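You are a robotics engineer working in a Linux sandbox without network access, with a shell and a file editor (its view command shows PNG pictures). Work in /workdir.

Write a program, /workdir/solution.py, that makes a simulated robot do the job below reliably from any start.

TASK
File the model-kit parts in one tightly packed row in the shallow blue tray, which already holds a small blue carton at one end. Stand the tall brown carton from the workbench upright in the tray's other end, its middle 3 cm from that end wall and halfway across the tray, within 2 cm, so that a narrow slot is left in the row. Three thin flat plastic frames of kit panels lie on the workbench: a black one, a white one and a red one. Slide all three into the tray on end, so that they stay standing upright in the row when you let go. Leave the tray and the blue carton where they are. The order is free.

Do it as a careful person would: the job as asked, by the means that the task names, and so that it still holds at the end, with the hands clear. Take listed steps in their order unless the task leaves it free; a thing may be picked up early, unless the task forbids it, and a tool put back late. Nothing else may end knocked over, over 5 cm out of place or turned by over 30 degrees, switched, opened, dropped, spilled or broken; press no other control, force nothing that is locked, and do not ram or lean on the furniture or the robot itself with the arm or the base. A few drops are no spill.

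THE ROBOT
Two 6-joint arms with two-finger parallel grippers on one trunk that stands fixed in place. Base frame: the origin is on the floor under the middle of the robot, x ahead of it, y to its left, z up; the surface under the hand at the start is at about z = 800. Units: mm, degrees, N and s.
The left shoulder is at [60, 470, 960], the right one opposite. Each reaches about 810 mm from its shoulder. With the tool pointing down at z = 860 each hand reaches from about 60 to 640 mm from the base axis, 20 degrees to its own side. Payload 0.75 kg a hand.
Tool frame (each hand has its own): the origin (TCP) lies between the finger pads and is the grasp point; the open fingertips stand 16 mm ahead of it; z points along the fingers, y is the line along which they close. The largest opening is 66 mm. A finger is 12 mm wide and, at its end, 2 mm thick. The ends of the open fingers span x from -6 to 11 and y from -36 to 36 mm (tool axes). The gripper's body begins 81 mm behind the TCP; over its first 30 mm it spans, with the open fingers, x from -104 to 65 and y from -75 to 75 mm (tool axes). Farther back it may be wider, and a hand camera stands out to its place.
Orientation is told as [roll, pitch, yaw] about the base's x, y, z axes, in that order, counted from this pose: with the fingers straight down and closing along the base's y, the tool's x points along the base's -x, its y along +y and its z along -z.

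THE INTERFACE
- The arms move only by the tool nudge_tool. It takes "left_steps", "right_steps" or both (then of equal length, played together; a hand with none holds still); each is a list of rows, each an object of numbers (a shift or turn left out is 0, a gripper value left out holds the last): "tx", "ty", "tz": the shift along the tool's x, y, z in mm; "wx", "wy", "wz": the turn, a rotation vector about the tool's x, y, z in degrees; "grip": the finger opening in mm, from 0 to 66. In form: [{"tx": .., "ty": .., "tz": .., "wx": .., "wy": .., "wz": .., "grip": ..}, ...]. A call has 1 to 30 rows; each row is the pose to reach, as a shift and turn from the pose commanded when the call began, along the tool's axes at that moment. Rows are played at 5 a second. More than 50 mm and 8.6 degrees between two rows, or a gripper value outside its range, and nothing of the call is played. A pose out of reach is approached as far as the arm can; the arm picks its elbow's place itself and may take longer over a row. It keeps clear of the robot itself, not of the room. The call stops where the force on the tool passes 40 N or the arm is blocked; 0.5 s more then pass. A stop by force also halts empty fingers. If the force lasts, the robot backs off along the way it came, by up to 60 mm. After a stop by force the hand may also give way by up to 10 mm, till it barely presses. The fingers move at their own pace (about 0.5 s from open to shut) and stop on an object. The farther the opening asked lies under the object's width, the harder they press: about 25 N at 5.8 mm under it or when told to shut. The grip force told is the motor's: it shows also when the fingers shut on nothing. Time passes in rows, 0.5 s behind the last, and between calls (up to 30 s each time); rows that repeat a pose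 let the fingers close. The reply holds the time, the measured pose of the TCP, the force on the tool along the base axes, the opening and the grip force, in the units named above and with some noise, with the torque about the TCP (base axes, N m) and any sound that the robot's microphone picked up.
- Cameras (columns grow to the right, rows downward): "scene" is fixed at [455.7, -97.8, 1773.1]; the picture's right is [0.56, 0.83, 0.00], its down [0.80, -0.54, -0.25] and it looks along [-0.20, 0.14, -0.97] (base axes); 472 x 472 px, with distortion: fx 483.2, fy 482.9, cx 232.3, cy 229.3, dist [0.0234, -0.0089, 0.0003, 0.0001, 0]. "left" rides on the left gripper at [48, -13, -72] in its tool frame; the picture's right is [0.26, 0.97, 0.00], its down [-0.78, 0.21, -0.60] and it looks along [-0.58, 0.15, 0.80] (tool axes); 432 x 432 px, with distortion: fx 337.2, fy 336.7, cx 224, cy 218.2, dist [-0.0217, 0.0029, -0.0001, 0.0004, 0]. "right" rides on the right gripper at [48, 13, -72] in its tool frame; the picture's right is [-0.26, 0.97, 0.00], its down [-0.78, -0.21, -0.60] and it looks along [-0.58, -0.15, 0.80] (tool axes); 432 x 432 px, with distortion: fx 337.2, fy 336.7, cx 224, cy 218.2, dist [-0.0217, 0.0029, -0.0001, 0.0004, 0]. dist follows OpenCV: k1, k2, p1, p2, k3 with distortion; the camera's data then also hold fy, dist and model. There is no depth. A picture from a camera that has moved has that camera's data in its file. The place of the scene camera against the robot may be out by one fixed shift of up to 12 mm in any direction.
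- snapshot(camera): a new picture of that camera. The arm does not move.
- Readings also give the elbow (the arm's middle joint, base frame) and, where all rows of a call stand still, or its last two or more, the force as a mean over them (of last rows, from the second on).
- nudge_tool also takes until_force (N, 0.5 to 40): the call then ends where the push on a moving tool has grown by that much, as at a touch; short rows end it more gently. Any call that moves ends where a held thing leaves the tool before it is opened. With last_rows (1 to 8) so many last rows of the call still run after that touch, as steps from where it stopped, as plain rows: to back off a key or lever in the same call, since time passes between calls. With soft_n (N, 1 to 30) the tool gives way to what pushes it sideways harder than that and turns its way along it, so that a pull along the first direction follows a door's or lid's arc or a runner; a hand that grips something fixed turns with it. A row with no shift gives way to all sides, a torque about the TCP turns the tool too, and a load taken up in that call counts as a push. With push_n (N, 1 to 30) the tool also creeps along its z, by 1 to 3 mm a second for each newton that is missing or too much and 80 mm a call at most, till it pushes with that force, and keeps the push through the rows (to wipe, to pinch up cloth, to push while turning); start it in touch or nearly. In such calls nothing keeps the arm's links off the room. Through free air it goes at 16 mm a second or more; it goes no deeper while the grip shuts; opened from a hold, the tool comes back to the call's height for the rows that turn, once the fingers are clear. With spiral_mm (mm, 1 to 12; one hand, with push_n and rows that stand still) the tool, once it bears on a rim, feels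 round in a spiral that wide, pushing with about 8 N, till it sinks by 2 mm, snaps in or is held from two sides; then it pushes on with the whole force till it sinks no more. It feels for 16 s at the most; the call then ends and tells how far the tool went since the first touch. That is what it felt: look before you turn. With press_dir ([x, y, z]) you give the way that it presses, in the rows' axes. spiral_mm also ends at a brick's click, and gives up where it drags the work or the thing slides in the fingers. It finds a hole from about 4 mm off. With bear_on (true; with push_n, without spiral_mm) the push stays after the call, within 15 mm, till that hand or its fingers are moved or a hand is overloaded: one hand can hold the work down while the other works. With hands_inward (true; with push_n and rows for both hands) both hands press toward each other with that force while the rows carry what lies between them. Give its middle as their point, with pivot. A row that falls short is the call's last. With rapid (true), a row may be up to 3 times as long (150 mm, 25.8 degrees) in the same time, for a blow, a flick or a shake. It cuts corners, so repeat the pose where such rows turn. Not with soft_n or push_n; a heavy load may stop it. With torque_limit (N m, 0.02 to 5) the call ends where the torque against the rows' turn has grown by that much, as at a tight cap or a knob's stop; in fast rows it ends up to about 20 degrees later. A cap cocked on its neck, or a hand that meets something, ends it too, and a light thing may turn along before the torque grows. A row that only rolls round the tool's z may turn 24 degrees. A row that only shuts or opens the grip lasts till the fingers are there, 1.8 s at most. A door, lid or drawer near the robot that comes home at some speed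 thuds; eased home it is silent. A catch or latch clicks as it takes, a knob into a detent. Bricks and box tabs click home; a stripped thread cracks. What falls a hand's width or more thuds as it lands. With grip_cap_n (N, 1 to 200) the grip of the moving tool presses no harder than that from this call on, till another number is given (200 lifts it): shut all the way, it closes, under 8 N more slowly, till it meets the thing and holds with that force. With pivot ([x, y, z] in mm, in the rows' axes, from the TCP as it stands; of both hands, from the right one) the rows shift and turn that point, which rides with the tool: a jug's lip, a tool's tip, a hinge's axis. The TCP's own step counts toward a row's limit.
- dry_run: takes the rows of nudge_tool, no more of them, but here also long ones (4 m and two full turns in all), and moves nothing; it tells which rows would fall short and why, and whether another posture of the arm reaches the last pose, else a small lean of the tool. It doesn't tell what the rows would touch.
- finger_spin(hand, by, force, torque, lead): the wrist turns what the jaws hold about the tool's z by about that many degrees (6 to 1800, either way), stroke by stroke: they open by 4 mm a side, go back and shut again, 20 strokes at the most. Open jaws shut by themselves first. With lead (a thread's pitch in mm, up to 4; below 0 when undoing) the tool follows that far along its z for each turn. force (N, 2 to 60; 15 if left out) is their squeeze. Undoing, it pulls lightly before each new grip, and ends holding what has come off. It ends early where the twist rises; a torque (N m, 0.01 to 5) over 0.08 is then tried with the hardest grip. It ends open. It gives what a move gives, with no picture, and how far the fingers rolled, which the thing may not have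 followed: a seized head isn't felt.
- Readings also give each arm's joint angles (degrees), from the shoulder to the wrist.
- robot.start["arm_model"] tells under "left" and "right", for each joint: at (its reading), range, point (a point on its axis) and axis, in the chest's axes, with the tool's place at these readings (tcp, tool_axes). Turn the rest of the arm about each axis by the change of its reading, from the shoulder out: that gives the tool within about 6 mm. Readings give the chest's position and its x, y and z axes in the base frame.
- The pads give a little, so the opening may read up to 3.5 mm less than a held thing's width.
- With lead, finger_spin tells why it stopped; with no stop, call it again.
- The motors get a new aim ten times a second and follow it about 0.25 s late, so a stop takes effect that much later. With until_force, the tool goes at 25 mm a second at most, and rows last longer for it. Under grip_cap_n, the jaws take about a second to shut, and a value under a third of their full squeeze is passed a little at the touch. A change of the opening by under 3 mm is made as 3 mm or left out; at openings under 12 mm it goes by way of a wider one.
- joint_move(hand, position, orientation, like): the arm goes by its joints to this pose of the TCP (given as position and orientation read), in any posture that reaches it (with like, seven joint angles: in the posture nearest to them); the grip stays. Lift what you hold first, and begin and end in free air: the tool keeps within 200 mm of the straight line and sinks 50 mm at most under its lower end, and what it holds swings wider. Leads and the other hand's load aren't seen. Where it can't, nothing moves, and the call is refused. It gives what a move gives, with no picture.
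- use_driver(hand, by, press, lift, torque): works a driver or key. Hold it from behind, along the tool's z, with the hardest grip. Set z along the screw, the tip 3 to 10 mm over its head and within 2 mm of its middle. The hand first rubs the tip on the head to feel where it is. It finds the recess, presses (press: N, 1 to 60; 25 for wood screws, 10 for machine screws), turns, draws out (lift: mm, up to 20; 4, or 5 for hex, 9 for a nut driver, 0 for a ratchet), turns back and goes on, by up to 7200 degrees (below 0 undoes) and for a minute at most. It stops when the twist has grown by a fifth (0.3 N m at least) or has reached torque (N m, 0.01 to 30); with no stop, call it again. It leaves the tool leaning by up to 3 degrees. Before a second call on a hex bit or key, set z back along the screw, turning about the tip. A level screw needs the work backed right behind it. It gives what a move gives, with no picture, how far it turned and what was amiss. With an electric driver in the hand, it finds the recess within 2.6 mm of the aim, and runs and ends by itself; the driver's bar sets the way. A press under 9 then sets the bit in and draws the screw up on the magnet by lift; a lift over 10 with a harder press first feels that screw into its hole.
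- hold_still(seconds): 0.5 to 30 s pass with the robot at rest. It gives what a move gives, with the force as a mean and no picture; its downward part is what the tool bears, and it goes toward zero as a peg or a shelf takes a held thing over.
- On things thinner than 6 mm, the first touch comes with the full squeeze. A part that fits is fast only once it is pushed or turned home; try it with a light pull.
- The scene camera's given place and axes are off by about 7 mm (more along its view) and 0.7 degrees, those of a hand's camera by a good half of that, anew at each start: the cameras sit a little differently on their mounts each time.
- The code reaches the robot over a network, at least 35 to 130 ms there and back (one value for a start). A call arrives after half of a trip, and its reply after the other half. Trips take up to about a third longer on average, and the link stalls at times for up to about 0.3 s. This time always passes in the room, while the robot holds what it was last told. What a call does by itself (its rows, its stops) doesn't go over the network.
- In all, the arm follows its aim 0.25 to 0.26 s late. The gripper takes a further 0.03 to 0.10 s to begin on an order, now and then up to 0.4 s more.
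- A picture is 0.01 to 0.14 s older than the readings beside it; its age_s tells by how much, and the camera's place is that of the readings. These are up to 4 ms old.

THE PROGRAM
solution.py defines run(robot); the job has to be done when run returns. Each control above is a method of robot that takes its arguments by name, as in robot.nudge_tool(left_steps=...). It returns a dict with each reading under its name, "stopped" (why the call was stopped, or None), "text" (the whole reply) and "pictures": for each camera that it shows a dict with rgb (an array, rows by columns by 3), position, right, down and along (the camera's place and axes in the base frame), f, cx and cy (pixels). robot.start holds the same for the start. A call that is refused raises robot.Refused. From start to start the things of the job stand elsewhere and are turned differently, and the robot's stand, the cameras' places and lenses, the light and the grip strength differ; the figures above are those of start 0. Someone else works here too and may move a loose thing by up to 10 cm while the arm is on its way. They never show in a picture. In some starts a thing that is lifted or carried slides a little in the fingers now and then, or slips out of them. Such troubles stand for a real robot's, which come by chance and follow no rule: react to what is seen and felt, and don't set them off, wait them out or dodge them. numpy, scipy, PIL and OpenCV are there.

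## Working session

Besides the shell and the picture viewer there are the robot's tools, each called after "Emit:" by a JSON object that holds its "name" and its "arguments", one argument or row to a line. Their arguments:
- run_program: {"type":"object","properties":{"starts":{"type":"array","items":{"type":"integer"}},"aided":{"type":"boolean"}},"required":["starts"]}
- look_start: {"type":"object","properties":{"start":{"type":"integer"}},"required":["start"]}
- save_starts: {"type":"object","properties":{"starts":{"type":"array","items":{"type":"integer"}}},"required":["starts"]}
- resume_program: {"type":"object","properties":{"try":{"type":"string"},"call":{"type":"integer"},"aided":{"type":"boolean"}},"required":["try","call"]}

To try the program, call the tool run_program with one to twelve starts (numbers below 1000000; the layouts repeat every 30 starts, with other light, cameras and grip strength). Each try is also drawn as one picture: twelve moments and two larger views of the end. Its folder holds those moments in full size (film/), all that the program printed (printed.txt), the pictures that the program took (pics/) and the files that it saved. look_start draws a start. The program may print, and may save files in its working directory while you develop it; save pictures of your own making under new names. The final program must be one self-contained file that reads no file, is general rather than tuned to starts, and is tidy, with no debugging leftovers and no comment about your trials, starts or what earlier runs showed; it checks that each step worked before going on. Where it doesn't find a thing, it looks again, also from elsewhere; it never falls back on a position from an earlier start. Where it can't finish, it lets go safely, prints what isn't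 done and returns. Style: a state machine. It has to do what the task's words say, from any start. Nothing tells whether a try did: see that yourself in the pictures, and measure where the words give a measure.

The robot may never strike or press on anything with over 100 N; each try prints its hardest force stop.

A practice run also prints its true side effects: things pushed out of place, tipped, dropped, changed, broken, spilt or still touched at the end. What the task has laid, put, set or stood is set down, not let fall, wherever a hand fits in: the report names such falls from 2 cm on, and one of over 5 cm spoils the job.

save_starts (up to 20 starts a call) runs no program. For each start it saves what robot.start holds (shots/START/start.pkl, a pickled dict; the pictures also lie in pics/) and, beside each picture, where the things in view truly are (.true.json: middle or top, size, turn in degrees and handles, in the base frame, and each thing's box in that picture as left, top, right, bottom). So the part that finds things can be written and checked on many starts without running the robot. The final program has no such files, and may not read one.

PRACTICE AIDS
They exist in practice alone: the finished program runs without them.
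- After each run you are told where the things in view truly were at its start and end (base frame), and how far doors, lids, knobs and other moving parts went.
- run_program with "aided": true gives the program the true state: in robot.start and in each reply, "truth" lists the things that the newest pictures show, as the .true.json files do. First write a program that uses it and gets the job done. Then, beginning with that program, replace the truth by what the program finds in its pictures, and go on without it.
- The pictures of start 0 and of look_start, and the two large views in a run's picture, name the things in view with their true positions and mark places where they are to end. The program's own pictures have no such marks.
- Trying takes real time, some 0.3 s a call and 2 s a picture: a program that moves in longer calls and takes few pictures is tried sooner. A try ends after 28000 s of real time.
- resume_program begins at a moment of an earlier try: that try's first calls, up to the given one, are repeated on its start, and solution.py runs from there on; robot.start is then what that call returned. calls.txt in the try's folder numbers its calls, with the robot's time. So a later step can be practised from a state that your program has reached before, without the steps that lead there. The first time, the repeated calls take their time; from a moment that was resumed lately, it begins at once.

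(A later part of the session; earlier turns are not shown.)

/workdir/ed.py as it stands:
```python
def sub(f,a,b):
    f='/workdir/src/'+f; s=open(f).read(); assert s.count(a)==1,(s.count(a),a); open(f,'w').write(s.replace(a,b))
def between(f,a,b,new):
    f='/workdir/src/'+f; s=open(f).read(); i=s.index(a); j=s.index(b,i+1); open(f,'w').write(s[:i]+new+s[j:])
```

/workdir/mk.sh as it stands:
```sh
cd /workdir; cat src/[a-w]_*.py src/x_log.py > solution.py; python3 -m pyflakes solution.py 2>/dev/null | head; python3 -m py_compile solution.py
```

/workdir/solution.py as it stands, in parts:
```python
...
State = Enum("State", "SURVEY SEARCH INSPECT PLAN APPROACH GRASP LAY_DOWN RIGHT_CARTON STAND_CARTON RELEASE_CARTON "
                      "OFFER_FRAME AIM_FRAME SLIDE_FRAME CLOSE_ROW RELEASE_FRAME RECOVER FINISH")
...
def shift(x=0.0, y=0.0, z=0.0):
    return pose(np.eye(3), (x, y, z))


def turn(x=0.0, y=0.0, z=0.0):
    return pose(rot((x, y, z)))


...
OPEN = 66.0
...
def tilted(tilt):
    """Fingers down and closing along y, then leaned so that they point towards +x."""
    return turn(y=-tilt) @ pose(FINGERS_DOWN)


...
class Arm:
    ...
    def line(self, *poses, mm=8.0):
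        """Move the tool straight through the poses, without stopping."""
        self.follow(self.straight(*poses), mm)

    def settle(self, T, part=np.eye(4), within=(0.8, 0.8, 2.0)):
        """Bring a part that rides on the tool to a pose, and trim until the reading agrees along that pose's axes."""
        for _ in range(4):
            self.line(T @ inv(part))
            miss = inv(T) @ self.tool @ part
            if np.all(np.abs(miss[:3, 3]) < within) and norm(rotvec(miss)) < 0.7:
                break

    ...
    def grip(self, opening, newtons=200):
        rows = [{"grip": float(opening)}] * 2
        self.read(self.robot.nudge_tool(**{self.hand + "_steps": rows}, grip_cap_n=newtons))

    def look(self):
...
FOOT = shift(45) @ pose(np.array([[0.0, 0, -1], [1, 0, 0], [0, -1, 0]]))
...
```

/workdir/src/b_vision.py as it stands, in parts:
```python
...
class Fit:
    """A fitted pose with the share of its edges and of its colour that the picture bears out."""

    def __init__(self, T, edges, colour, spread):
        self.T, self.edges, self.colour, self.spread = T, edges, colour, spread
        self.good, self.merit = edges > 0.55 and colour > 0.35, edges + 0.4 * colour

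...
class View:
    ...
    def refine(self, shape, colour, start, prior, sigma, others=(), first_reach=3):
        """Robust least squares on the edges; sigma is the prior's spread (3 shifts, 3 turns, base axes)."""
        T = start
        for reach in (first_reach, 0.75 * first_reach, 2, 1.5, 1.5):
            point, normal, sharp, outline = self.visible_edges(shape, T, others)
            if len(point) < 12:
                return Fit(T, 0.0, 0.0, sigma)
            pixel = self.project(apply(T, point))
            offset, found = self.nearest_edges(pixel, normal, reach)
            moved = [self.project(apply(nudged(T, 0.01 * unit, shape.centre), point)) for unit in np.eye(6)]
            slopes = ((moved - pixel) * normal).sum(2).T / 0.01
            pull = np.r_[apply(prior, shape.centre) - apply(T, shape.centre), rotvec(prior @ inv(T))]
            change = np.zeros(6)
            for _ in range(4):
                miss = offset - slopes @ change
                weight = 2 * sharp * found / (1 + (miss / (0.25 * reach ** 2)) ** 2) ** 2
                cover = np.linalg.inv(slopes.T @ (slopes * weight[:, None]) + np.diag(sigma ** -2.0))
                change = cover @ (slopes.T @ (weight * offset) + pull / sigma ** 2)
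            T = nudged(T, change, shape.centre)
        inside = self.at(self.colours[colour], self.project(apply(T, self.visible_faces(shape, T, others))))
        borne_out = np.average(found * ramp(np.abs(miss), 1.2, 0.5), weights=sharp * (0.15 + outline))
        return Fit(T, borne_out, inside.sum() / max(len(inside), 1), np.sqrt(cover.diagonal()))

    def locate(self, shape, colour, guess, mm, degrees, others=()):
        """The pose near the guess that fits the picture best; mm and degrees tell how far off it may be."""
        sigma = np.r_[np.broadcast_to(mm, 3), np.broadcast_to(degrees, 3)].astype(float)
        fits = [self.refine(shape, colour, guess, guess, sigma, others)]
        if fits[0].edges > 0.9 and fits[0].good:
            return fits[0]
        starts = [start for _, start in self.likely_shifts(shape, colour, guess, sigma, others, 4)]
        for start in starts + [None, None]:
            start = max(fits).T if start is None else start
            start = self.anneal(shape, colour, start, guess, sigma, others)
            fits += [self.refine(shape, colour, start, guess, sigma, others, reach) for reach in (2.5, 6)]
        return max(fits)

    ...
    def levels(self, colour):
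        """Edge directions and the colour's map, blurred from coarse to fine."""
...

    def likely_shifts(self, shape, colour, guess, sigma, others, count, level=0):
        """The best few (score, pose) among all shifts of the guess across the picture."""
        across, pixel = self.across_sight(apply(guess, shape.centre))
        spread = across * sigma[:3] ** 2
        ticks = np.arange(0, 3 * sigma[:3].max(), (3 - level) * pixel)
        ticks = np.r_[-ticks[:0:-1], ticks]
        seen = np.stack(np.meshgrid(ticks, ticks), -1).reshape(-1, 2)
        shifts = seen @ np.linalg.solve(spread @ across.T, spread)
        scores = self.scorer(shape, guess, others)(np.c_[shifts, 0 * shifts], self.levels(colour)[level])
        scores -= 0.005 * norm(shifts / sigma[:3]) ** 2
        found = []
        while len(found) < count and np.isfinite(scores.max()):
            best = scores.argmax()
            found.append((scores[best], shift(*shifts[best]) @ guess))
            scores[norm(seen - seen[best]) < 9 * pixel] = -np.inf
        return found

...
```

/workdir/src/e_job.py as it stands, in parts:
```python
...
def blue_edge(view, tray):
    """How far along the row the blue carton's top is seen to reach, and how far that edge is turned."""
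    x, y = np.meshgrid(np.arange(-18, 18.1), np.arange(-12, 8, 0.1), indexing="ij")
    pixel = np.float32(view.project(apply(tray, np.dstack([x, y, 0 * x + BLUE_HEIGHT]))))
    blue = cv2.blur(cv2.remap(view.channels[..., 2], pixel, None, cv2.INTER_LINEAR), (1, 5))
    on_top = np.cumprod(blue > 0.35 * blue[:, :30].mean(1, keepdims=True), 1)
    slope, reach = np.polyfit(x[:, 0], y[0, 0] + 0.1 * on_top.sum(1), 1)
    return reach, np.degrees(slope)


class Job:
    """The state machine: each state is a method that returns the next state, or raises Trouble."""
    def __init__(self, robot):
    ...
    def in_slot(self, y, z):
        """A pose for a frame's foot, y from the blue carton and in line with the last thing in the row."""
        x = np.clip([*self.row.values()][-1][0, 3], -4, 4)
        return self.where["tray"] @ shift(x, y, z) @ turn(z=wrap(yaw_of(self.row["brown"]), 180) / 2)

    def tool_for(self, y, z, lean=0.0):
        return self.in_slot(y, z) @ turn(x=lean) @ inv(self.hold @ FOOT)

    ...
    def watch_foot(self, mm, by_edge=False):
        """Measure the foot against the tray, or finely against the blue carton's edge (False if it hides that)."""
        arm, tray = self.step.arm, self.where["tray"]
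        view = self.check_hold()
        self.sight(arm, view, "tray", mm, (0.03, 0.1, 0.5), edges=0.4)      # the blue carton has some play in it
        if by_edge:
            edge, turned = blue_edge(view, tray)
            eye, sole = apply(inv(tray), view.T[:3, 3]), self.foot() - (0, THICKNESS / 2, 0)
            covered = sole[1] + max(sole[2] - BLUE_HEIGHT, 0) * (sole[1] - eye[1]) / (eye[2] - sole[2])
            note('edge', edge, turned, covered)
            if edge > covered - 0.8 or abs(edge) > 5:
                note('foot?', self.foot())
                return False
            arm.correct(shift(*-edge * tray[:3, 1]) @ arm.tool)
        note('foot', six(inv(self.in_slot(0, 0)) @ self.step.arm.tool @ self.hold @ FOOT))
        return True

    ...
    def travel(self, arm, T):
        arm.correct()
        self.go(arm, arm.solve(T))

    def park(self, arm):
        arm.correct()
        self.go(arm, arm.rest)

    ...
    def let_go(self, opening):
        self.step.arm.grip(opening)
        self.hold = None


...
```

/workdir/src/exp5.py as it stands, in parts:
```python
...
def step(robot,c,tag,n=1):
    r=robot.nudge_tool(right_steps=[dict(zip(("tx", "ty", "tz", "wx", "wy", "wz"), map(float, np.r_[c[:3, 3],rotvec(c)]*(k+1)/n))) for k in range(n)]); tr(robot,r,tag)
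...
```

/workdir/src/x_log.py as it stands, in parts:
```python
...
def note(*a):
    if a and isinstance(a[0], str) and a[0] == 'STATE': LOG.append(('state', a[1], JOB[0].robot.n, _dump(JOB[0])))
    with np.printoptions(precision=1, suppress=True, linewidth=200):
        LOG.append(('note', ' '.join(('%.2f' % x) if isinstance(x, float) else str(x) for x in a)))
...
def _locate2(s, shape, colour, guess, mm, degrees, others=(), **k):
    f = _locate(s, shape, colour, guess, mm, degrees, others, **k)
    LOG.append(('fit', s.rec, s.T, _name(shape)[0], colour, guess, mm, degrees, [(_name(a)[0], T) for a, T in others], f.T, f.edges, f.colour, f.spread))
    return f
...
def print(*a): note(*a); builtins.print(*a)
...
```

```bash
cd /workdir && cat hook_drop.py; cat res.py; python3 show.py 019_start47 | grep -A3 "left the tool" | cut -c1-420 | head -8; python3 show.py 017_start18 | grep -A2 "AIM_FRAME:" | cut -c1-420; python3 show.py 019_start42 | grep -B3 -A1 "SLIDE_FRAME:" | cut -c1-420
```

```text
_sc = Job.stand_carton; DONE = []
def _sc2(self):
    if DONE: return _sc(self)
    DONE.append(1); arm = self.step.arm
    y = DROPS[int(abs(sum(self.robot.start['left_position']) + sum(self.robot.start['right_position'])) * 10) % len(DROPS)]; print('forced drop at', y)
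    self.travel(arm, self.where["tray"] @ shift(0, y, 38) @ inv(self.where["tray"]) @ self.step.target @ inv(self.hold))
    arm.grip(OPEN); raise Trouble('dropped')
Job.stand_carton = _sc2
_plan = Job.plan
Job.plan = lambda s: State.FINISH if 'brown' in s.row or sum(s.picks.values()) > 8 else _plan(s)
MOST_TROUBLES = 5
# res.py RUN            list state entries;  res.py RUN CALL STATE  -> solution.py that resumes there
from show import *
import zlib,base64,os
L=load(sys.argv[1]); S=[e for e in L if e[0]=='state']
if len(sys.argv)==2: print([(e[2],e[1]) for e in S if e[1]!='PLAN'])
else:
    e=[e for e in S if e[2]==int(sys.argv[2]) and e[1]==sys.argv[3]][0]; os.system('sh /workdir/mk.sh'); e[3]['troubles']=Counter()
    open('/workdir/solution.py','a').write('\nRESUME=%r\n'%((e[1],base64.b85encode(zlib.compress(pickle.dumps(e[3])))),))
#66 c325 <white 0.88 0.93> | hold [3. 0.1 -0.3 0.1 0.1 0.2] <blue 0.94 0.97> | [1.3 0.9 0.3] | foot [0.6 -11. 85.8 0.3 -0.1 -0.2] | AIM_FRAME STOP 327 stopped in row 1 (right hand): the held thing left the tool; the commanded pose is now the measured one | AIM_FRAME: stopped in row 1 (right hand): the held thing left the tool | RECOVER | RELEASE_FRAME
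#67 c333 <blue 0.91 0.93> | [1. 1.8 -0.2] <white 0.62 0.72> <white 0.80 0.67> <white 0.53 0.55> | filed [0.5 4.8 5.2 2.3 0.1 -0.1] | SURVEY
#68 c336 | PLAN | The row is complete.
#27 c125 <white 0.84 0.83> | hold [5.2 -0.2 -2.3 -0.1 2.5 -0.2] <blue 0.94 0.98> | [0.9 3.4 0.2] | edge -0.02 -0.29 6.87 | foot [-2.6 7.1 77.6 0.5 0.3 0.1] STOP 126 stopped in row 2 (right hand): the held thing left the tool; the commanded pose is now the measured one | AIM_FRAME: stopped in row 2 (right hand): the held thing left the tool | RECOVER | RELEASE_FRAME
#28 c132 <blue 0.88 0.95> | [1.2 3. -0.1] <white 0.77 0.37> <white 0.64 0.04> <white 0.59 0.11> | filed [-3.2 7. 5.5 -0.9 -0.9 -0.3] | SURVEY
#29 c135 | red [362 123 153] 0.99 0.90 | black [309 -356 84] 0.99 0.59 | PLAN | step black right OFFER_FRAME 0.68 20 None | APPROACH
#57 c280 <red 0.88 1.00> | hold [-1.1 -0.5 -0.6 -0.1 0.3 -0.7] <blue 0.95 0.95> | [1.8 -0.2 0.7] | foot [-0.7 -11.5 81.8 0.1 0. -0.3] | AIM_FRAME
#58 c286 <red 0.93 1.00> | hold [-1.2 -0.5 -0.6 -0.1 0.3 -0.7] <blue 0.96 0.97> | [2.2 -0.2 1.1] | edge 0.00 -0.04 4.44 | foot [-0.2 4. 79. -0.1 -0.1 0.1] | SLIDE_FRAME
#59 c292 <red 0.93 1.00> | hold [-1.3 -0.5 -0.6 -0.1 0.4 -0.7] <blue 0.95 0.97> | [2. -0.3 1. ] | edge -0.06 -0.07 3.86 | foot [0.2 5.2 70.5 0.2 -0.1 0. ]
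#60 c296 <red 0.92 1.00> | hold [-1.3 -0.5 -0.6 -0.1 0.4 -0.7] <blue 0.96 0.97> | [2. -0.4 0.8] | edge -0.24 -0.15 3.36 | foot [0.8 4.9 66.4 0. -0.2 0.2] STOP 301 stopped in row 2 (right hand): the held thing left the tool; the commanded pose is now the measured one | SLIDE_FRAME: stopped in row 2 (right hand): the held thing left the tool | RECOVER | RELEASE_FRAME
#61 c307 <blue 0.79 0.90> | [1.9 0.7 0.9] <red 0.56 0.51> <red 0.54 0.57> <red 0.46 0.65> | filed [5. 5.6 5.7 1.8 0. 0. ] | RELEASE_FRAME: the red frame does not stand in the slot | RECOVER | SURVEY
```

```bash
cd /workdir && cat > /tmp/e.py <<'E'
from ed import *
sub('b_vision.py','''    def __init__(self, T, edges, colour, spread):
        self.T, self.edges, self.colour, self.spread = T, edges, colour, spread
''','''    def __init__(self, T, edges, colour):
        self.T, self.edges, self.colour = T, edges, colour
''')
sub('b_vision.py','return Fit(T, 0.0, 0.0, sigma)','return Fit(T, 0.0, 0.0)')
sub('b_vision.py',', np.sqrt(cover.diagonal()))',')')
sub('b_vision.py','''        starts = [start for _, start in self.likely_shifts(shape, colour, guess, sigma, others, 4)]
        for start in starts + [None, None]:
''','''        for start in self.likely_shifts(shape, colour, guess, sigma, others, 4) + [None, None]:
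''')
sub('b_vision.py','others, count, level=0):\n        """The best few (score, pose) among','others, count):\n        """The best few poses among')
sub('b_vision.py','(3 - level) * pixel','3 * pixel')
sub('b_vision.py','(np.c_[shifts, 0 * shifts], self.levels(colour)[level])','(np.c_[shifts, 0 * shifts], self.levels(colour)[0])')
sub('b_vision.py','found.append((scores[best], shift(*shifts[best]) @ guess))','found.append(shift(*shifts[best]) @ guess)')
sub('e_job.py','''is seen to reach, and how far that edge is turned."""''','''is seen to reach."""''')
sub('e_job.py','''    slope, reach = np.polyfit(x[:, 0], y[0, 0] + 0.1 * on_top.sum(1), 1)
    return reach, np.degrees(slope)
''','''    return y[0, 0] + 0.1 * on_top.sum(1).mean()
''')
sub('e_job.py','edge, turned = blue_edge','edge = blue_edge')
sub('e_job.py',"note('edge', edge, turned, covered)","note('edge', edge, covered)")
sub('x_log.py','f.colour, f.spread))','f.colour, 0))')
E
PYTHONPATH=. python3 /tmp/e.py
cat > hook_fdrop.py <<'E'
DONE = []
def _of(self):
    arm = self.step.arm
    y, z = DROPS[int(abs(sum(self.robot.start['left_position']) + sum(self.robot.start['right_position'])) * 10) % len(DROPS)]; print('forced drop at', y, z, self.step.name)
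    self.travel(arm, self.tool_for(-16, 118)); self.watch_foot(4)
    arm.settle(self.in_slot(y, z), self.hold @ FOOT, (3, 1.5, 2))
    self.let_go(58); arm.grip(0, 10); arm.look()
    arm.grip(OPEN); arm.line(shift(*-30 * self.where['tray'][:3, 1]) @ shift(z=37) @ arm.tool); arm.look()
    tray = self.where['tray']
    for back in (120, 40):
        self.travel(arm, tray @ shift(0, -back, 275) @ turn(z=-90) @ tilted(-62 + (120 - back) / 4) @ shift(*-arm.mount[:3, 3])); arm.look()
    self.park(arm); self.robot.snapshot(camera='scene')
    return State.FINISH
Job.offer_frame = _of
DROPS = [(-16, 118), (-14, 100), (-12, 84), (-9, 83), (-6, 82.5), (-2, 82.5)]
E
sh mk.sh; cat hook_fdrop.py >> solution.py
```

```text
(no output)
```

Emit:
{"name": "run_program", "arguments": {
  "starts": [0,1,4,7,8,9,20,23,24,27],
  "aided": true
}}

```text
start 0: the program ran to its end; ended at 199 s after 116 calls; force stops 0; side effects: none; picture: runs/035_start0/film.png
truly, at the start (base frame, mm): box of model ballast middle [413.0, 262.0, 845.0], turned 0.0 degrees; sprue of kit panels middle [405.0, -192.0, 801.0], turned 55.0 degrees; helping-hands stand middle [650.0, 86.0, 851.0], turned -91.0 degrees; sprue of kit panels middle [274.0, 143.0, 801.0], turned -66.0 degrees; sprue of kit panels middle [328.0, 344.0, 801.0], turned -77.0 degrees; box of model diodes middle [400.0, -30.0, 839.0], turned -90.0 degrees; parts tray middle [400.0, 0.0, 812.0], turned -90.0 degrees; notched model roof middle [570.0, 350.0, 810.0], turned -84.0 degrees; small craft mat middle [554.0, -72.0, 803.0], turned -90.0 degrees; magnifier middle [569.0, 85.0, 856.0], turned to -0.2 degrees (shut -5.0, open 95.0); spare clamp pin middle [629.0, 169.0, 851.0], turned to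 -0.0 degrees (shut -50.0, open 50.0); spare-clamp wing nut middle [639.0, 169.0, 863.0], turned to -0.0 degrees (shut -180.0, open 90.0); clip wing nut middle [647.0, 37.0, 895.0], turned to 0.0 degrees (shut -180.0, open 90.0); stand cross bar middle [650.0, 97.0, 876.0], turned to -0.0 degrees (shut -60.0, open 60.0); model entrance steps middle [530.0, 510.0, 806.0], turned -86.0 degrees; clip arm middle [664.0, 26.0, 921.0], turned to -0.0 degrees (shut -60.0, open 60.0)
truly, at the end (base frame, mm): box of model ballast middle [402.0, 35.0, 849.0], turned 0.0 degrees; sprue of kit panels middle [402.0, 22.0, 895.0], turned -180.0 degrees; helping-hands stand middle [650.0, 86.0, 851.0], turned -91.0 degrees; sprue of kit panels middle [274.0, 143.0, 801.0], turned -66.0 degrees; sprue of kit panels middle [328.0, 344.0, 801.0], turned -77.0 degrees; model wall panel middle [410.0, -700.0, 801.0], turned -90.0 degrees; sponge middle [290.0, -780.0, 816.0]; model entrance steps middle [530.0, 510.0, 806.0], turned -86.0 degrees; wire spool middle [609.0, -679.0, 815.0], turned 60.0 degrees; model platform panel middle [410.0, -860.0, 801.0], turned -90.0 degrees; art brush middle [500.0, -820.0, 805.0], turned -92.0 degrees; soldering iron middle [702.0, 535.0, 842.0], turned -90.0 degrees; notched model roof middle [570.0, 350.0, 810.0], turned -84.0 degrees; art brush middle [530.0, -820.0, 805.0], turned -87.0 degrees
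truly, parts that move: magnifier turns from -5 (shut) to 95 (open) degrees: -0.2 at the start, -0.2 to -0.2 on the way, -0.2 at the end; spare clamp pin turns from -50 (shut) to 50 (open) degrees: -0 at the start, -0 to -0 on the way, -0 at the end; spare-clamp wing nut turns from -180 (shut) to 90 (open) degrees: -0 at the start, -0 to -0 on the way, -0 at the end; clip wing nut turns from -180 (shut) to 90 (open) degrees: 0 at the start, 0 to 0 on the way, 0 at the end; stand cross bar turns from -60 (shut) to 60 (open) degrees: -0 at the start, -0 to -0 on the way, -0 at the end; clip arm turns from -60 (shut) to 60 (open) degrees: -0 at the start, -0 to -0 on the way, -0 at the end; crocodile clip turns from 0 (shut) to 26 (open) degrees: -0.1 at the start, -0.1 to -0.1 on the way, -0.1 at the end; bar wing nut turns from -180 (shut) to 90 (open) degrees: -0 at the start, -0 to -0 on the way, -0 at the end
forced drop at -16 118 black
Not done. Missing from the row: white, red, black

start 1: the program ran to its end; ended at 191 s after 109 calls; force stops 0; side effects: none; picture: runs/035_start1/film.png
truly, at the start (base frame, mm): box of model ballast middle [528.0, 209.0, 845.0], turned 0.0 degrees; parts tray top [450.0, 0.0, 804.0], turned -90.0 degrees; sprue of kit panels middle [320.0, -224.0, 801.0], turned 13.0 degrees; helping-hands stand middle [700.0, 86.0, 851.0], turned -92.0 degrees; sprue of kit panels middle [359.0, 147.0, 801.0], turned 8.0 degrees; sprue of kit panels middle [354.0, 378.0, 801.0], turned 172.0 degrees; box of model diodes middle [450.0, -30.0, 839.0], turned -90.0 degrees; parts tray middle [450.0, 0.0, 812.0], turned -90.0 degrees; notched model roof middle [620.0, 350.0, 810.0], turned -84.0 degrees; small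 craft mat middle [604.0, -72.0, 803.0], turned -90.0 degrees; model entrance steps middle [580.0, 510.0, 806.0], turned -86.0 degrees; magnifier middle [619.0, 84.0, 856.0], turned to -0.2 degrees (shut -5.0, open 95.0); green circuit board middle [675.0, 452.0, 801.0], turned -98.0 degrees; magnifier wing nut middle [676.0, 80.0, 886.0], turned to 0.0 degrees (shut -180.0, open 90.0); clip wing nut middle [697.0, 37.0, 895.0], turned to 0.0 degrees (shut -180.0, open 90.0); clip arm middle [714.0, 26.0, 921.0], turned to -0.0 degrees (shut -60.0, open 60.0)
truly, at the end (base frame, mm): box of model ballast middle [454.0, 37.0, 849.0], turned 0.0 degrees; sprue of kit panels middle [452.0, -140.0, 801.0], turned -179.0 degrees; helping-hands stand middle [700.0, 86.0, 851.0], turned -92.0 degrees; sprue of kit panels middle [359.0, 147.0, 801.0], turned 8.0 degrees; sprue of kit panels middle [354.0, 378.0, 801.0], turned 172.0 degrees; model wall panel middle [460.0, -700.0, 801.0], turned -90.0 degrees; sponge middle [340.0, -780.0, 816.0]; model entrance steps middle [580.0, 510.0, 806.0], turned -86.0 degrees; wire spool middle [580.0, 766.0, 815.0], turned 10.0 degrees; model platform panel middle [460.0, -860.0, 801.0], turned -90.0 degrees; cotton rag middle [403.0, 878.0, 801.0], its own corners [[296.0, 975.0, 801.0], [304.0, 777.0, 801.0], [503.0, 785.0, 801.0], [495.0, 982.0, 801.0]], 100% lying open
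truly, parts that move: magnifier turns from -5 (shut) to 95 (open) degrees: -0.2 at the start, -0.2 to -0.2 on the way, -0.2 at the end; magnifier wing nut turns from -180 (shut) to 90 (open) degrees: 0 at the start, 0 to 0 on the way, 0 at the end; clip wing nut turns from -180 (shut) to 90 (open) degrees: 0 at the start, 0 to 0 on the way, 0 at the end; clip arm turns from -60 (shut) to 60 (open) degrees: -0 at the start, -0 to -0 on the way, -0 at the end; stand cross bar turns from -60 (shut) to 60 (open) degrees: -0 at the start, -0 to -0 on the way, -0 at the end; crocodile clip turns from 0 (shut) to 26 (open) degrees: -0.1 at the start, -0.1 to -0.1 on the way, -0.1 at the end; pliers handle turns from 0 (shut) to 50 (open) degrees: 34 at the start, 34 to 34 on the way, 34 at the end; spare clamp pin turns from -50 (shut) to 50 (open) degrees: -0 at the start, -0 to -0 on the way, -0 at the end
forced drop at -12 84 black
Not done. Missing from the row: white, red, black

start 4: the program ran to its end; ended at 234 s after 137 calls; force stops 0; side effects: none; picture: runs/035_start4/film.png
truly, at the start (base frame, mm): box of model ballast middle [420.0, 276.0, 845.0], turned 0.0 degrees; parts tray top [400.0, 0.0, 804.0], turned -90.0 degrees; sprue of kit panels middle [296.0, -27.0, 801.0], turned -173.0 degrees; helping-hands stand middle [650.0, 86.0, 851.0], turned -92.0 degrees; sprue of kit panels middle [282.0, 238.0, 801.0], turned 158.0 degrees; sprue of kit panels middle [294.0, 361.0, 801.0], turned 135.0 degrees; box of model diodes middle [400.0, -30.0, 839.0], turned -90.0 degrees; parts tray middle [400.0, 0.0, 812.0], turned -90.0 degrees; magnifier middle [569.0, 84.0, 856.0], turned to -0.2 degrees (shut -5.0, open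 95.0); small craft mat middle [554.0, -72.0, 803.0], turned -90.0 degrees; magnifier wing nut middle [626.0, 80.0, 886.0], turned to 0.0 degrees (shut -180.0, open 90.0); clip wing nut middle [647.0, 37.0, 895.0], turned to 0.0 degrees (shut -180.0, open 90.0); clip arm middle [664.0, 26.0, 921.0], turned to -0.0 degrees (shut -60.0, open 60.0); wired light strip middle [676.0, 18.0, 947.0], turned -97.0 degrees; crocodile clip middle [674.0, 23.0, 927.0], turned to -0.1 degrees (shut 0.0, open 26.0); blue strip lead middle [654.0, -38.0, 846.0]
truly, at the end (base frame, mm): box of model ballast middle [402.0, 36.0, 849.0], turned 0.0 degrees; sprue of kit panels middle [432.0, -150.0, 801.0], turned -162.0 degrees; helping-hands stand middle [650.0, 86.0, 851.0], turned -92.0 degrees; sprue of kit panels middle [282.0, 238.0, 801.0], turned 158.0 degrees; sprue of kit panels middle [294.0, 361.0, 801.0], turned 135.0 degrees; model wall panel middle [410.0, -700.0, 801.0], turned -90.0 degrees; sponge middle [290.0, -780.0, 816.0]; model entrance steps middle [530.0, 510.0, 806.0], turned -86.0 degrees; wire spool middle [609.0, -679.0, 815.0], turned 60.0 degrees; model platform panel middle [410.0, -860.0, 801.0], turned -90.0 degrees; art brush middle [500.0, -820.0, 805.0], turned -92.0 degrees; soldering iron middle [702.0, 535.0, 842.0], turned -90.0 degrees; green circuit board middle [625.0, 452.0, 801.0], turned -98.0 degrees; art brush middle [530.0, -820.0, 805.0], turned -87.0 degrees
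truly, parts that move: magnifier turns from -5 (shut) to 95 (open) degrees: -0.2 at the start, -0.2 to -0.2 on the way, -0.2 at the end; magnifier wing nut turns from -180 (shut) to 90 (open) degrees: 0 at the start, 0 to 0 on the way, 0 at the end; clip wing nut turns from -180 (shut) to 90 (open) degrees: 0 at the start, 0 to 0 on the way, 0 at the end; clip arm turns from -60 (shut) to 60 (open) degrees: -0 at the start, -0 to -0 on the way, -0 at the end; crocodile clip turns from 0 (shut) to 26 (open) degrees: -0.1 at the start, -0.1 to -0.1 on the way, -0.1 at the end; pliers handle turns from 0 (shut) to 50 (open) degrees: 34 at the start, 34 to 34 on the way, 34 at the end; spare-clamp wing nut turns from -180 (shut) to 90 (open) degrees: -0 at the start, -0 to -0 on the way, -0 at the end; stand cross bar turns from -60 (shut) to 60 (open) degrees: -0 at the start, -0 to -0 on the way, -0 at the end
forced drop at -14 100 black
Not done. Missing from the row: white, red, black

start 7: the program ran to its end; ended at 194 s after 112 calls; force stops 0; side effects: none; picture: runs/035_start7/film.png
truly, at the start (base frame, mm): box of model ballast middle [416.0, 204.0, 845.0], turned 0.0 degrees; parts tray top [500.0, -50.0, 804.0], turned -90.0 degrees; sprue of kit panels middle [445.0, -188.0, 801.0], turned -121.0 degrees; helping-hands stand middle [750.0, 36.0, 851.0], turned -91.0 degrees; sprue of kit panels middle [397.0, 7.0, 801.0], turned 6.0 degrees; sprue of kit panels middle [334.0, 144.0, 801.0], turned -5.0 degrees; box of model diodes middle [500.0, -80.0, 839.0], turned -90.0 degrees; parts tray middle [500.0, -50.0, 812.0], turned -90.0 degrees; magnifier middle [669.0, 35.0, 856.0], turned to -0.2 degrees (shut -5.0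, open 95.0); notched model roof middle [670.0, 300.0, 810.0], turned -84.0 degrees; spare clamp pin middle [729.0, 119.0, 851.0], turned to -0.0 degrees (shut -50.0, open 50.0); spare-clamp wing nut middle [739.0, 119.0, 863.0], turned to -0.0 degrees (shut -180.0, open 90.0); magnifier wing nut middle [725.0, 31.0, 886.0], turned to 0.0 degrees (shut -180.0, open 90.0); stand cross bar middle [750.0, 47.0, 876.0], turned to -0.0 degrees (shut -60.0, open 60.0); model entrance steps middle [630.0, 460.0, 806.0], turned -86.0 degrees; bar wing nut middle [763.0, 54.0, 879.0], turned to -0.0 degrees (shut -180.0, open 90.0)
truly, at the end (base frame, mm): box of model ballast middle [503.0, -13.0, 849.0], turned 0.0 degrees; sprue of kit panels middle [445.0, -188.0, 801.0], turned -121.0 degrees; helping-hands stand middle [750.0, 36.0, 851.0], turned -91.0 degrees; sprue of kit panels middle [397.0, 7.0, 801.0], turned 6.0 degrees; sprue of kit panels middle [504.0, -20.0, 895.0], turned 180.0 degrees; sponge middle [390.0, -830.0, 816.0]; model wall panel middle [510.0, -750.0, 801.0], turned -90.0 degrees; model entrance steps middle [630.0, 460.0, 806.0], turned -86.0 degrees
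truly, parts that move: magnifier turns from -5 (shut) to 95 (open) degrees: -0.2 at the start, -0.2 to -0.2 on the way, -0.2 at the end; spare clamp pin turns from -50 (shut) to 50 (open) degrees: -0 at the start, -0 to -0 on the way, -0 at the end; spare-clamp wing nut turns from -180 (shut) to 90 (open) degrees: -0 at the start, -0 to -0 on the way, -0 at the end; magnifier wing nut turns from -180 (shut) to 90 (open) degrees: 0 at the start, 0 to 0 on the way, 0 at the end; stand cross bar turns from -60 (shut) to 60 (open) degrees: -0 at the start, -0 to -0 on the way, -0 at the end; bar wing nut turns from -180 (shut) to 90 (open) degrees: -0 at the start, -0 to -0 on the way, -0 at the end; clip wing nut turns from -180 (shut) to 90 (open) degrees: 0 at the start, 0 to 0 on the way, 0 at the end; clip arm turns from -60 (shut) to 60 (open) degrees: -0 at the start, -0 to -0 on the way, -0 at the end
forced drop at -9 83 red
Not done. Missing from the row: white, red, black

start 8: the program ran to its end; ended at 189 s after 114 calls; force stops 0; side effects: none; picture: runs/035_start8/film.png
truly, at the start (base frame, mm): box of model ballast middle [420.0, 159.0, 845.0], turned 0.0 degrees; sprue of kit panels middle [407.0, -262.0, 801.0], turned 144.0 degrees; helping-hands stand middle [650.0, 36.0, 851.0], turned -91.0 degrees; sprue of kit panels middle [256.0, 149.0, 801.0], turned 42.0 degrees; sprue of kit panels middle [355.0, 237.0, 801.0], turned -21.0 degrees; box of model diodes middle [400.0, -80.0, 839.0], turned -90.0 degrees; parts tray middle [400.0, -50.0, 812.0], turned -90.0 degrees; small craft mat middle [554.0, -122.0, 803.0], turned -90.0 degrees; magnifier middle [569.0, 35.0, 856.0], turned to -0.2 degrees (shut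 -5.0, open 95.0); clip wing nut middle [647.0, -13.0, 895.0], turned to 0.0 degrees (shut -180.0, open 90.0); magnifier wing nut middle [625.0, 31.0, 886.0], turned to 0.0 degrees (shut -180.0, open 90.0); yellow strip lead middle [665.0, -151.0, 881.0]; clip arm middle [664.0, -24.0, 921.0], turned to -0.0 degrees (shut -60.0, open 60.0); wired light strip middle [676.0, -32.0, 947.0], turned -97.0 degrees; blue strip lead middle [654.0, -88.0, 846.0]; crocodile clip middle [674.0, -26.0, 927.0], turned to -0.1 degrees (shut 0.0, open 26.0)
truly, at the end (base frame, mm): box of model ballast middle [402.0, -12.0, 849.0], turned 0.0 degrees; sprue of kit panels middle [410.0, -200.0, 801.0], turned 2.0 degrees; helping-hands stand middle [650.0, 36.0, 851.0], turned -91.0 degrees; sprue of kit panels middle [256.0, 149.0, 801.0], turned 42.0 degrees; sprue of kit panels middle [355.0, 237.0, 801.0], turned -21.0 degrees; model wall panel middle [410.0, -750.0, 801.0], turned -90.0 degrees; sponge middle [290.0, -830.0, 816.0]; wire spool middle [609.0, -729.0, 815.0], turned 60.0 degrees; soldering iron middle [702.0, 485.0, 842.0], turned -90.0 degrees
truly, parts that move: magnifier turns from -5 (shut) to 95 (open) degrees: -0.2 at the start, -0.2 to -0.2 on the way, -0.2 at the end; clip wing nut turns from -180 (shut) to 90 (open) degrees: 0 at the start, 0 to 0 on the way, 0 at the end; magnifier wing nut turns from -180 (shut) to 90 (open) degrees: 0 at the start, 0 to 0 on the way, 0 at the end; clip arm turns from -60 (shut) to 60 (open) degrees: -0 at the start, -0 to -0 on the way, -0 at the end; crocodile clip turns from 0 (shut) to 26 (open) degrees: -0.1 at the start, -0.1 to -0.1 on the way, -0.1 at the end; spare clamp pin turns from -50 (shut) to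 50 (open) degrees: -0 at the start, -0 to -0 on the way, -0 at the end; spare-clamp wing nut turns from -180 (shut) to 90 (open) degrees: -0 at the start, -0 to -0 on the way, -0 at the end; stand cross bar turns from -60 (shut) to 60 (open) degrees: -0 at the start, -0 to -0 on the way, -0 at the end
forced drop at -14 100 black
Not done. Missing from the row: white, red, black

start 9: the program ran to its end; ended at 190 s after 108 calls; force stops 0; side effects: none; picture: runs/035_start9/film.png
truly, at the start (base frame, mm): box of model ballast middle [459.0, 51.0, 845.0], turned 0.0 degrees; parts tray top [450.0, -100.0, 804.0], turned -90.0 degrees; sprue of kit panels middle [443.0, -300.0, 801.0], turned -132.0 degrees; helping-hands stand middle [700.0, -14.0, 851.0], turned -92.0 degrees; sprue of kit panels middle [357.0, 48.0, 801.0], turned 15.0 degrees; sprue of kit panels middle [400.0, 194.0, 801.0], turned 143.0 degrees; cotton rag middle [403.0, 778.0, 801.0], its own corners [[296.0, 875.0, 801.0], [304.0, 677.0, 801.0], [503.0, 685.0, 801.0], [495.0, 882.0, 801.0]], 100% lying open; wire spool middle [592.0, 730.0, 815.0], turned -90.0 degrees; wire spool middle [580.0, 666.0, 815.0], turned 10.0 degrees; wire spool middle [621.0, 801.0, 815.0], turned -40.0 degrees; box of model diodes middle [450.0, -130.0, 839.0], turned -90.0 degrees; parts tray middle [450.0, -100.0, 812.0], turned -90.0 degrees; soldering iron cord middle [701.0, 630.0, 805.0]; small craft mat middle [604.0, -172.0, 803.0], turned -90.0 degrees; magnifier middle [619.0, -16.0, 856.0], turned to -0.2 degrees (shut -5.0, open 95.0); fume fan switch middle [811.0, 720.0, 817.0], turned to -12.0 degrees (shut -12.0, open 12.0)
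truly, at the end (base frame, mm): box of model ballast middle [452.0, -63.0, 849.0], turned 0.0 degrees; sprue of kit panels middle [451.0, -111.0, 919.0], turned -1.0 degrees; helping-hands stand middle [700.0, -14.0, 851.0], turned -92.0 degrees; sprue of kit panels middle [357.0, 48.0, 801.0], turned 15.0 degrees; sprue of kit panels middle [400.0, 194.0, 801.0], turned 143.0 degrees; model wall panel middle [460.0, -800.0, 801.0], turned -90.0 degrees; sponge middle [340.0, -880.0, 816.0]; model entrance steps middle [580.0, 410.0, 806.0], turned -86.0 degrees
truly, parts that move: magnifier turns from -5 (shut) to 95 (open) degrees: -0.2 at the start, -0.2 to -0.2 on the way, -0.2 at the end; fume fan switch turns from -12 (shut) to 12 (open) degrees: -12 at the start, -12 to -12 on the way, -12 at the end; spare-clamp wing nut turns from -180 (shut) to 90 (open) degrees: -0 at the start, -0 to -0 on the way, -0 at the end; magnifier wing nut turns from -180 (shut) to 90 (open) degrees: 0 at the start, 0 to 0 on the way, 0 at the end; stand cross bar turns from -60 (shut) to 60 (open) degrees: -0 at the start, -0 to -0 on the way, -0 at the end; clip wing nut turns from -180 (shut) to 90 (open) degrees: 0 at the start, 0 to 0 on the way, 0 at the end; clip arm turns from -60 (shut) to 60 (open) degrees: -0 at the start, -0 to -0 on the way, -0 at the end; crocodile clip turns from 0 (shut) to 26 (open) degrees: -0.1 at the start, -0.1 to -0.1 on the way, -0.1 at the end
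forced drop at -12 84 black
Not done. Missing from the row: white, red, black

start 20: the program ran to its end; ended at 205 s after 116 calls; force stops 0; side effects: none; picture: runs/035_start20/film.png
truly, at the start (base frame, mm): box of model ballast middle [415.0, 83.0, 845.0], turned 0.0 degrees; sprue of kit panels middle [414.0, -204.0, 801.0], turned 64.0 degrees; helping-hands stand middle [650.0, 36.0, 851.0], turned -92.0 degrees; sprue of kit panels middle [285.0, 94.0, 801.0], turned 147.0 degrees; sprue of kit panels middle [348.0, 261.0, 801.0], turned 170.0 degrees; box of model diodes middle [400.0, -80.0, 839.0], turned -90.0 degrees; parts tray middle [400.0, -50.0, 812.0], turned -90.0 degrees; magnifier middle [569.0, 34.0, 856.0], turned to -0.2 degrees (shut -5.0, open 95.0); spare clamp pin middle [629.0, 119.0, 851.0], turned to -0.0 degrees (shut -50.0, open 50.0); spare-clamp wing nut middle [639.0, 119.0, 863.0], turned to -0.0 degrees (shut -180.0, open 90.0); notched model roof middle [570.0, 300.0, 810.0], turned -84.0 degrees; magnifier wing nut middle [625.0, 30.0, 886.0], turned to 0.0 degrees (shut -180.0, open 90.0); small craft mat middle [554.0, -122.0, 803.0], turned -90.0 degrees; stand cross bar middle [650.0, 47.0, 876.0], turned to -0.0 degrees (shut -60.0, open 60.0); bar wing nut middle [663.0, 54.0, 879.0], turned to -0.0 degrees (shut -180.0, open 90.0); clip wing nut middle [647.0, -13.0, 895.0], turned to 0.0 degrees (shut -180.0, open 90.0)
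truly, at the end (base frame, mm): box of model ballast middle [403.0, -13.0, 849.0], turned 0.0 degrees; sprue of kit panels middle [404.0, -22.0, 895.0], turned 180.0 degrees; helping-hands stand middle [650.0, 36.0, 851.0], turned -92.0 degrees; sprue of kit panels middle [285.0, 94.0, 801.0], turned 147.0 degrees; sprue of kit panels middle [348.0, 261.0, 801.0], turned 170.0 degrees; model wall panel middle [410.0, -750.0, 801.0], turned -90.0 degrees; model entrance steps middle [530.0, 460.0, 806.0], turned -86.0 degrees; sponge middle [290.0, -830.0, 816.0]; wire spool middle [608.0, -729.0, 815.0], turned 60.0 degrees
truly, parts that move: magnifier turns from -5 (shut) to 95 (open) degrees: -0.2 at the start, -0.2 to -0.2 on the way, -0.2 at the end; spare clamp pin turns from -50 (shut) to 50 (open) degrees: -0 at the start, -0 to -0 on the way, -0 at the end; spare-clamp wing nut turns from -180 (shut) to 90 (open) degrees: -0 at the start, -0 to -0 on the way, -0 at the end; magnifier wing nut turns from -180 (shut) to 90 (open) degrees: 0 at the start, 0 to 0 on the way, 0 at the end; stand cross bar turns from -60 (shut) to 60 (open) degrees: -0 at the start, -0 to -0 on the way, -0 at the end; bar wing nut turns from -180 (shut) to 90 (open) degrees: -0 at the start, -0 to -0 on the way, -0 at the end; clip wing nut turns from -180 (shut) to 90 (open) degrees: 0 at the start, 0 to 0 on the way, 0 at the end; clip arm turns from -60 (shut) to 60 (open) degrees: -0 at the start, -0 to -0 on the way, -0 at the end
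forced drop at -9 83 black
Not done. Missing from the row: white, red, black

start 23: the program ran to its end; ended at 198 s after 116 calls; force stops 0; side effects: none; picture: runs/035_start23/film.png
truly, at the start (base frame, mm): box of model ballast middle [403.0, 198.0, 845.0], turned 0.0 degrees; parts tray top [400.0, -100.0, 804.0], turned -90.0 degrees; sprue of kit panels middle [376.0, -288.0, 801.0], turned -24.0 degrees; helping-hands stand middle [650.0, -14.0, 851.0], turned -91.0 degrees; sprue of kit panels middle [265.0, 72.0, 801.0], turned 104.0 degrees; sprue of kit panels middle [269.0, 237.0, 801.0], turned 94.0 degrees; box of model diodes middle [400.0, -130.0, 839.0], turned -90.0 degrees; parts tray middle [400.0, -100.0, 812.0], turned -90.0 degrees; small craft mat middle [554.0, -172.0, 803.0], turned -90.0 degrees; magnifier middle [569.0, -15.0, 856.0], turned to -0.2 degrees (shut -5.0, open 95.0); clip wing nut middle [647.0, -63.0, 895.0], turned to 0.0 degrees (shut -180.0, open 90.0); magnifier wing nut middle [625.0, -19.0, 886.0], turned to 0.0 degrees (shut -180.0, open 90.0); clip arm middle [664.0, -74.0, 921.0], turned to -0.0 degrees (shut -60.0, open 60.0); wired light strip middle [676.0, -82.0, 947.0], turned -97.0 degrees; crocodile clip middle [674.0, -76.0, 927.0], turned to -0.1 degrees (shut 0.0, open 26.0); notched model roof middle [570.0, 250.0, 810.0], turned -84.0 degrees
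truly, at the end (base frame, mm): box of model ballast middle [403.0, -62.0, 849.0], turned -1.0 degrees; parts tray top [401.0, -99.0, 804.0], turned -90.0 degrees; sprue of kit panels middle [405.0, -76.0, 895.0], turned 180.0 degrees; helping-hands stand middle [650.0, -14.0, 851.0], turned -91.0 degrees; sprue of kit panels middle [265.0, 72.0, 801.0], turned 104.0 degrees; sprue of kit panels middle [269.0, 237.0, 801.0], turned 94.0 degrees; model wall panel middle [410.0, -800.0, 801.0], turned -90.0 degrees; model entrance steps middle [530.0, 410.0, 806.0], turned -86.0 degrees; sponge middle [290.0, -880.0, 816.0]; soldering iron cord middle [651.0, 631.0, 805.0]
truly, parts that move: magnifier turns from -5 (shut) to 95 (open) degrees: -0.2 at the start, -0.2 to -0.2 on the way, -0.2 at the end; clip wing nut turns from -180 (shut) to 90 (open) degrees: 0 at the start, 0 to 0 on the way, 0 at the end; magnifier wing nut turns from -180 (shut) to 90 (open) degrees: 0 at the start, 0 to 0 on the way, 0 at the end; clip arm turns from -60 (shut) to 60 (open) degrees: -0 at the start, -0 to -0 on the way, -0 at the end; crocodile clip turns from 0 (shut) to 26 (open) degrees: -0.1 at the start, -0.1 to -0.1 on the way, -0.1 at the end; spare-clamp wing nut turns from -180 (shut) to 90 (open) degrees: -0 at the start, -0 to -0 on the way, -0 at the end; spare clamp pin turns from -50 (shut) to 50 (open) degrees: -0 at the start, -0 to -0 on the way, -0 at the end; stand cross bar turns from -60 (shut) to 60 (open) degrees: -0 at the start, -0 to -0 on the way, -0 at the end
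forced drop at -16 118 black
Not done. Missing from the row: white, red, black

start 24: the program ran to its end; ended at 194 s after 112 calls; force stops 0; side effects: none; picture: runs/035_start24/film.png
truly, at the start (base frame, mm): box of model ballast middle [295.0, 248.0, 845.0], turned 0.0 degrees; sprue of kit panels middle [307.0, -164.0, 801.0], turned -80.0 degrees; helping-hands stand middle [650.0, 86.0, 851.0], turned -92.0 degrees; sprue of kit panels middle [380.0, 111.0, 801.0], turned 90.0 degrees; sprue of kit panels middle [385.0, 289.0, 801.0], turned 93.0 degrees; box of model diodes middle [400.0, -30.0, 839.0], turned -90.0 degrees; parts tray middle [400.0, 0.0, 812.0], turned -90.0 degrees; small craft mat middle [554.0, -72.0, 803.0], turned -90.0 degrees; magnifier middle [569.0, 84.0, 856.0], turned to -0.2 degrees (shut -5.0, open 95.0); clip wing nut middle [647.0, 37.0, 895.0], turned to 0.0 degrees (shut -180.0, open 90.0); clip arm middle [664.0, 26.0, 921.0], turned to -0.0 degrees (shut -60.0, open 60.0); wired light strip middle [676.0, 18.0, 947.0], turned -97.0 degrees; crocodile clip middle [674.0, 23.0, 927.0], turned to -0.1 degrees (shut 0.0, open 26.0); blue strip lead middle [654.0, -38.0, 846.0]; yellow strip lead middle [665.0, -101.0, 881.0]; stand cross bar middle [650.0, 97.0, 876.0], turned to -0.0 degrees (shut -60.0, open 60.0)
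truly, at the end (base frame, mm): box of model ballast middle [404.0, 36.0, 849.0], turned 0.0 degrees; sprue of kit panels middle [376.0, -164.0, 801.0], turned 166.0 degrees; helping-hands stand middle [650.0, 86.0, 851.0], turned -92.0 degrees; sprue of kit panels middle [380.0, 111.0, 801.0], turned 90.0 degrees; sprue of kit panels middle [385.0, 289.0, 801.0], turned 93.0 degrees; model wall panel middle [410.0, -700.0, 801.0], turned -90.0 degrees; sponge middle [290.0, -780.0, 816.0]; model entrance steps middle [530.0, 510.0, 806.0], turned -86.0 degrees; wire spool middle [609.0, -679.0, 815.0], turned 60.0 degrees; model platform panel middle [410.0, -860.0, 801.0], turned -90.0 degrees; art brush middle [500.0, -820.0, 805.0], turned -92.0 degrees; soldering iron middle [702.0, 535.0, 842.0], turned -90.0 degrees; green circuit board middle [625.0, 452.0, 801.0], turned -98.0 degrees; notched model roof middle [570.0, 350.0, 810.0], turned -84.0 degrees; art brush middle [530.0, -820.0, 805.0], turned -87.0 degrees
truly, parts that move: magnifier turns from -5 (shut) to 95 (open) degrees: -0.2 at the start, -0.2 to -0.2 on the way, -0.2 at the end; clip wing nut turns from -180 (shut) to 90 (open) degrees: 0 at the start, 0 to 0 on the way, 0 at the end; clip arm turns from -60 (shut) to 60 (open) degrees: -0 at the start, -0 to -0 on the way, -0 at the end; crocodile clip turns from 0 (shut) to 26 (open) degrees: -0.1 at the start, -0.1 to -0.1 on the way, -0.1 at the end; stand cross bar turns from -60 (shut) to 60 (open) degrees: -0 at the start, -0 to -0 on the way, -0 at the end; pliers handle turns from 0 (shut) to 50 (open) degrees: 34 at the start, 34 to 34 on the way, 34 at the end; spare clamp pin turns from -50 (shut) to 50 (open) degrees: -0 at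 the start, -0 to -0 on the way, -0 at the end; spare-clamp wing nut turns from -180 (shut) to 90 (open) degrees: -0 at the start, -0 to -0 on the way, -0 at the end
forced drop at -9 83 black
Not done. Missing from the row: white, red, black

start 27: the program ran to its end; ended at 190 s after 111 calls; force stops 0; side effects: none; picture: runs/035_start27/film.png
truly, at the start (base frame, mm): box of model ballast middle [441.0, 140.0, 845.0], turned 0.0 degrees; parts tray top [450.0, 0.0, 804.0], turned -90.0 degrees; sprue of kit panels middle [373.0, -191.0, 801.0], turned -96.0 degrees; helping-hands stand middle [700.0, 86.0, 851.0], turned -91.0 degrees; sprue of kit panels middle [345.0, 251.0, 801.0], turned -162.0 degrees; sprue of kit panels middle [364.0, 351.0, 801.0], turned -170.0 degrees; box of model diodes middle [450.0, -30.0, 839.0], turned -90.0 degrees; parts tray middle [450.0, 0.0, 812.0], turned -90.0 degrees; small craft mat middle [604.0, -72.0, 803.0], turned -90.0 degrees; magnifier middle [619.0, 85.0, 856.0], turned to -0.2 degrees (shut -5.0, open 95.0); notched model roof middle [620.0, 350.0, 810.0], turned -84.0 degrees; spare clamp pin middle [679.0, 169.0, 851.0], turned to -0.0 degrees (shut -50.0, open 50.0); spare-clamp wing nut middle [689.0, 169.0, 863.0], turned to -0.0 degrees (shut -180.0, open 90.0); magnifier wing nut middle [675.0, 81.0, 886.0], turned to 0.0 degrees (shut -180.0, open 90.0); clip wing nut middle [697.0, 37.0, 895.0], turned to 0.0 degrees (shut -180.0, open 90.0); yellow strip lead middle [715.0, -101.0, 881.0]
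truly, at the end (base frame, mm): box of model ballast middle [452.0, 36.0, 849.0], turned 0.0 degrees; parts tray top [452.0, -1.0, 804.0], turned -90.0 degrees; sprue of kit panels middle [453.0, 29.0, 895.0], turned 179.0 degrees; helping-hands stand middle [700.0, 86.0, 851.0], turned -91.0 degrees; sprue of kit panels middle [345.0, 251.0, 801.0], turned -162.0 degrees; sprue of kit panels middle [364.0, 351.0, 801.0], turned -170.0 degrees; model wall panel middle [460.0, -700.0, 801.0], turned -90.0 degrees; sponge middle [340.0, -780.0, 816.0]; model entrance steps middle [580.0, 510.0, 806.0], turned -86.0 degrees; model platform panel middle [460.0, -860.0, 801.0], turned -90.0 degrees
truly, parts that move: magnifier turns from -5 (shut) to 95 (open) degrees: -0.2 at the start, -0.2 to -0.2 on the way, -0.2 at the end; spare clamp pin turns from -50 (shut) to 50 (open) degrees: -0 at the start, -0 to -0 on the way, -0 at the end; spare-clamp wing nut turns from -180 (shut) to 90 (open) degrees: -0 at the start, -0 to -0 on the way, -0 at the end; magnifier wing nut turns from -180 (shut) to 90 (open) degrees: 0 at the start, 0 to 0 on the way, 0 at the end; clip wing nut turns from -180 (shut) to 90 (open) degrees: 0 at the start, 0 to 0 on the way, 0 at the end; clip arm turns from -60 (shut) to 60 (open) degrees: -0 at the start, -0 to -0 on the way, -0 at the end; stand cross bar turns from -60 (shut) to 60 (open) degrees: -0 at the start, -0 to -0 on the way, -0 at the end; bar wing nut turns from -180 (shut) to 90 (open) degrees: -0 at the start, -0 to -0 on the way, -0 at the end
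forced drop at -9 83 black
Not done. Missing from the row: white, red, black
```

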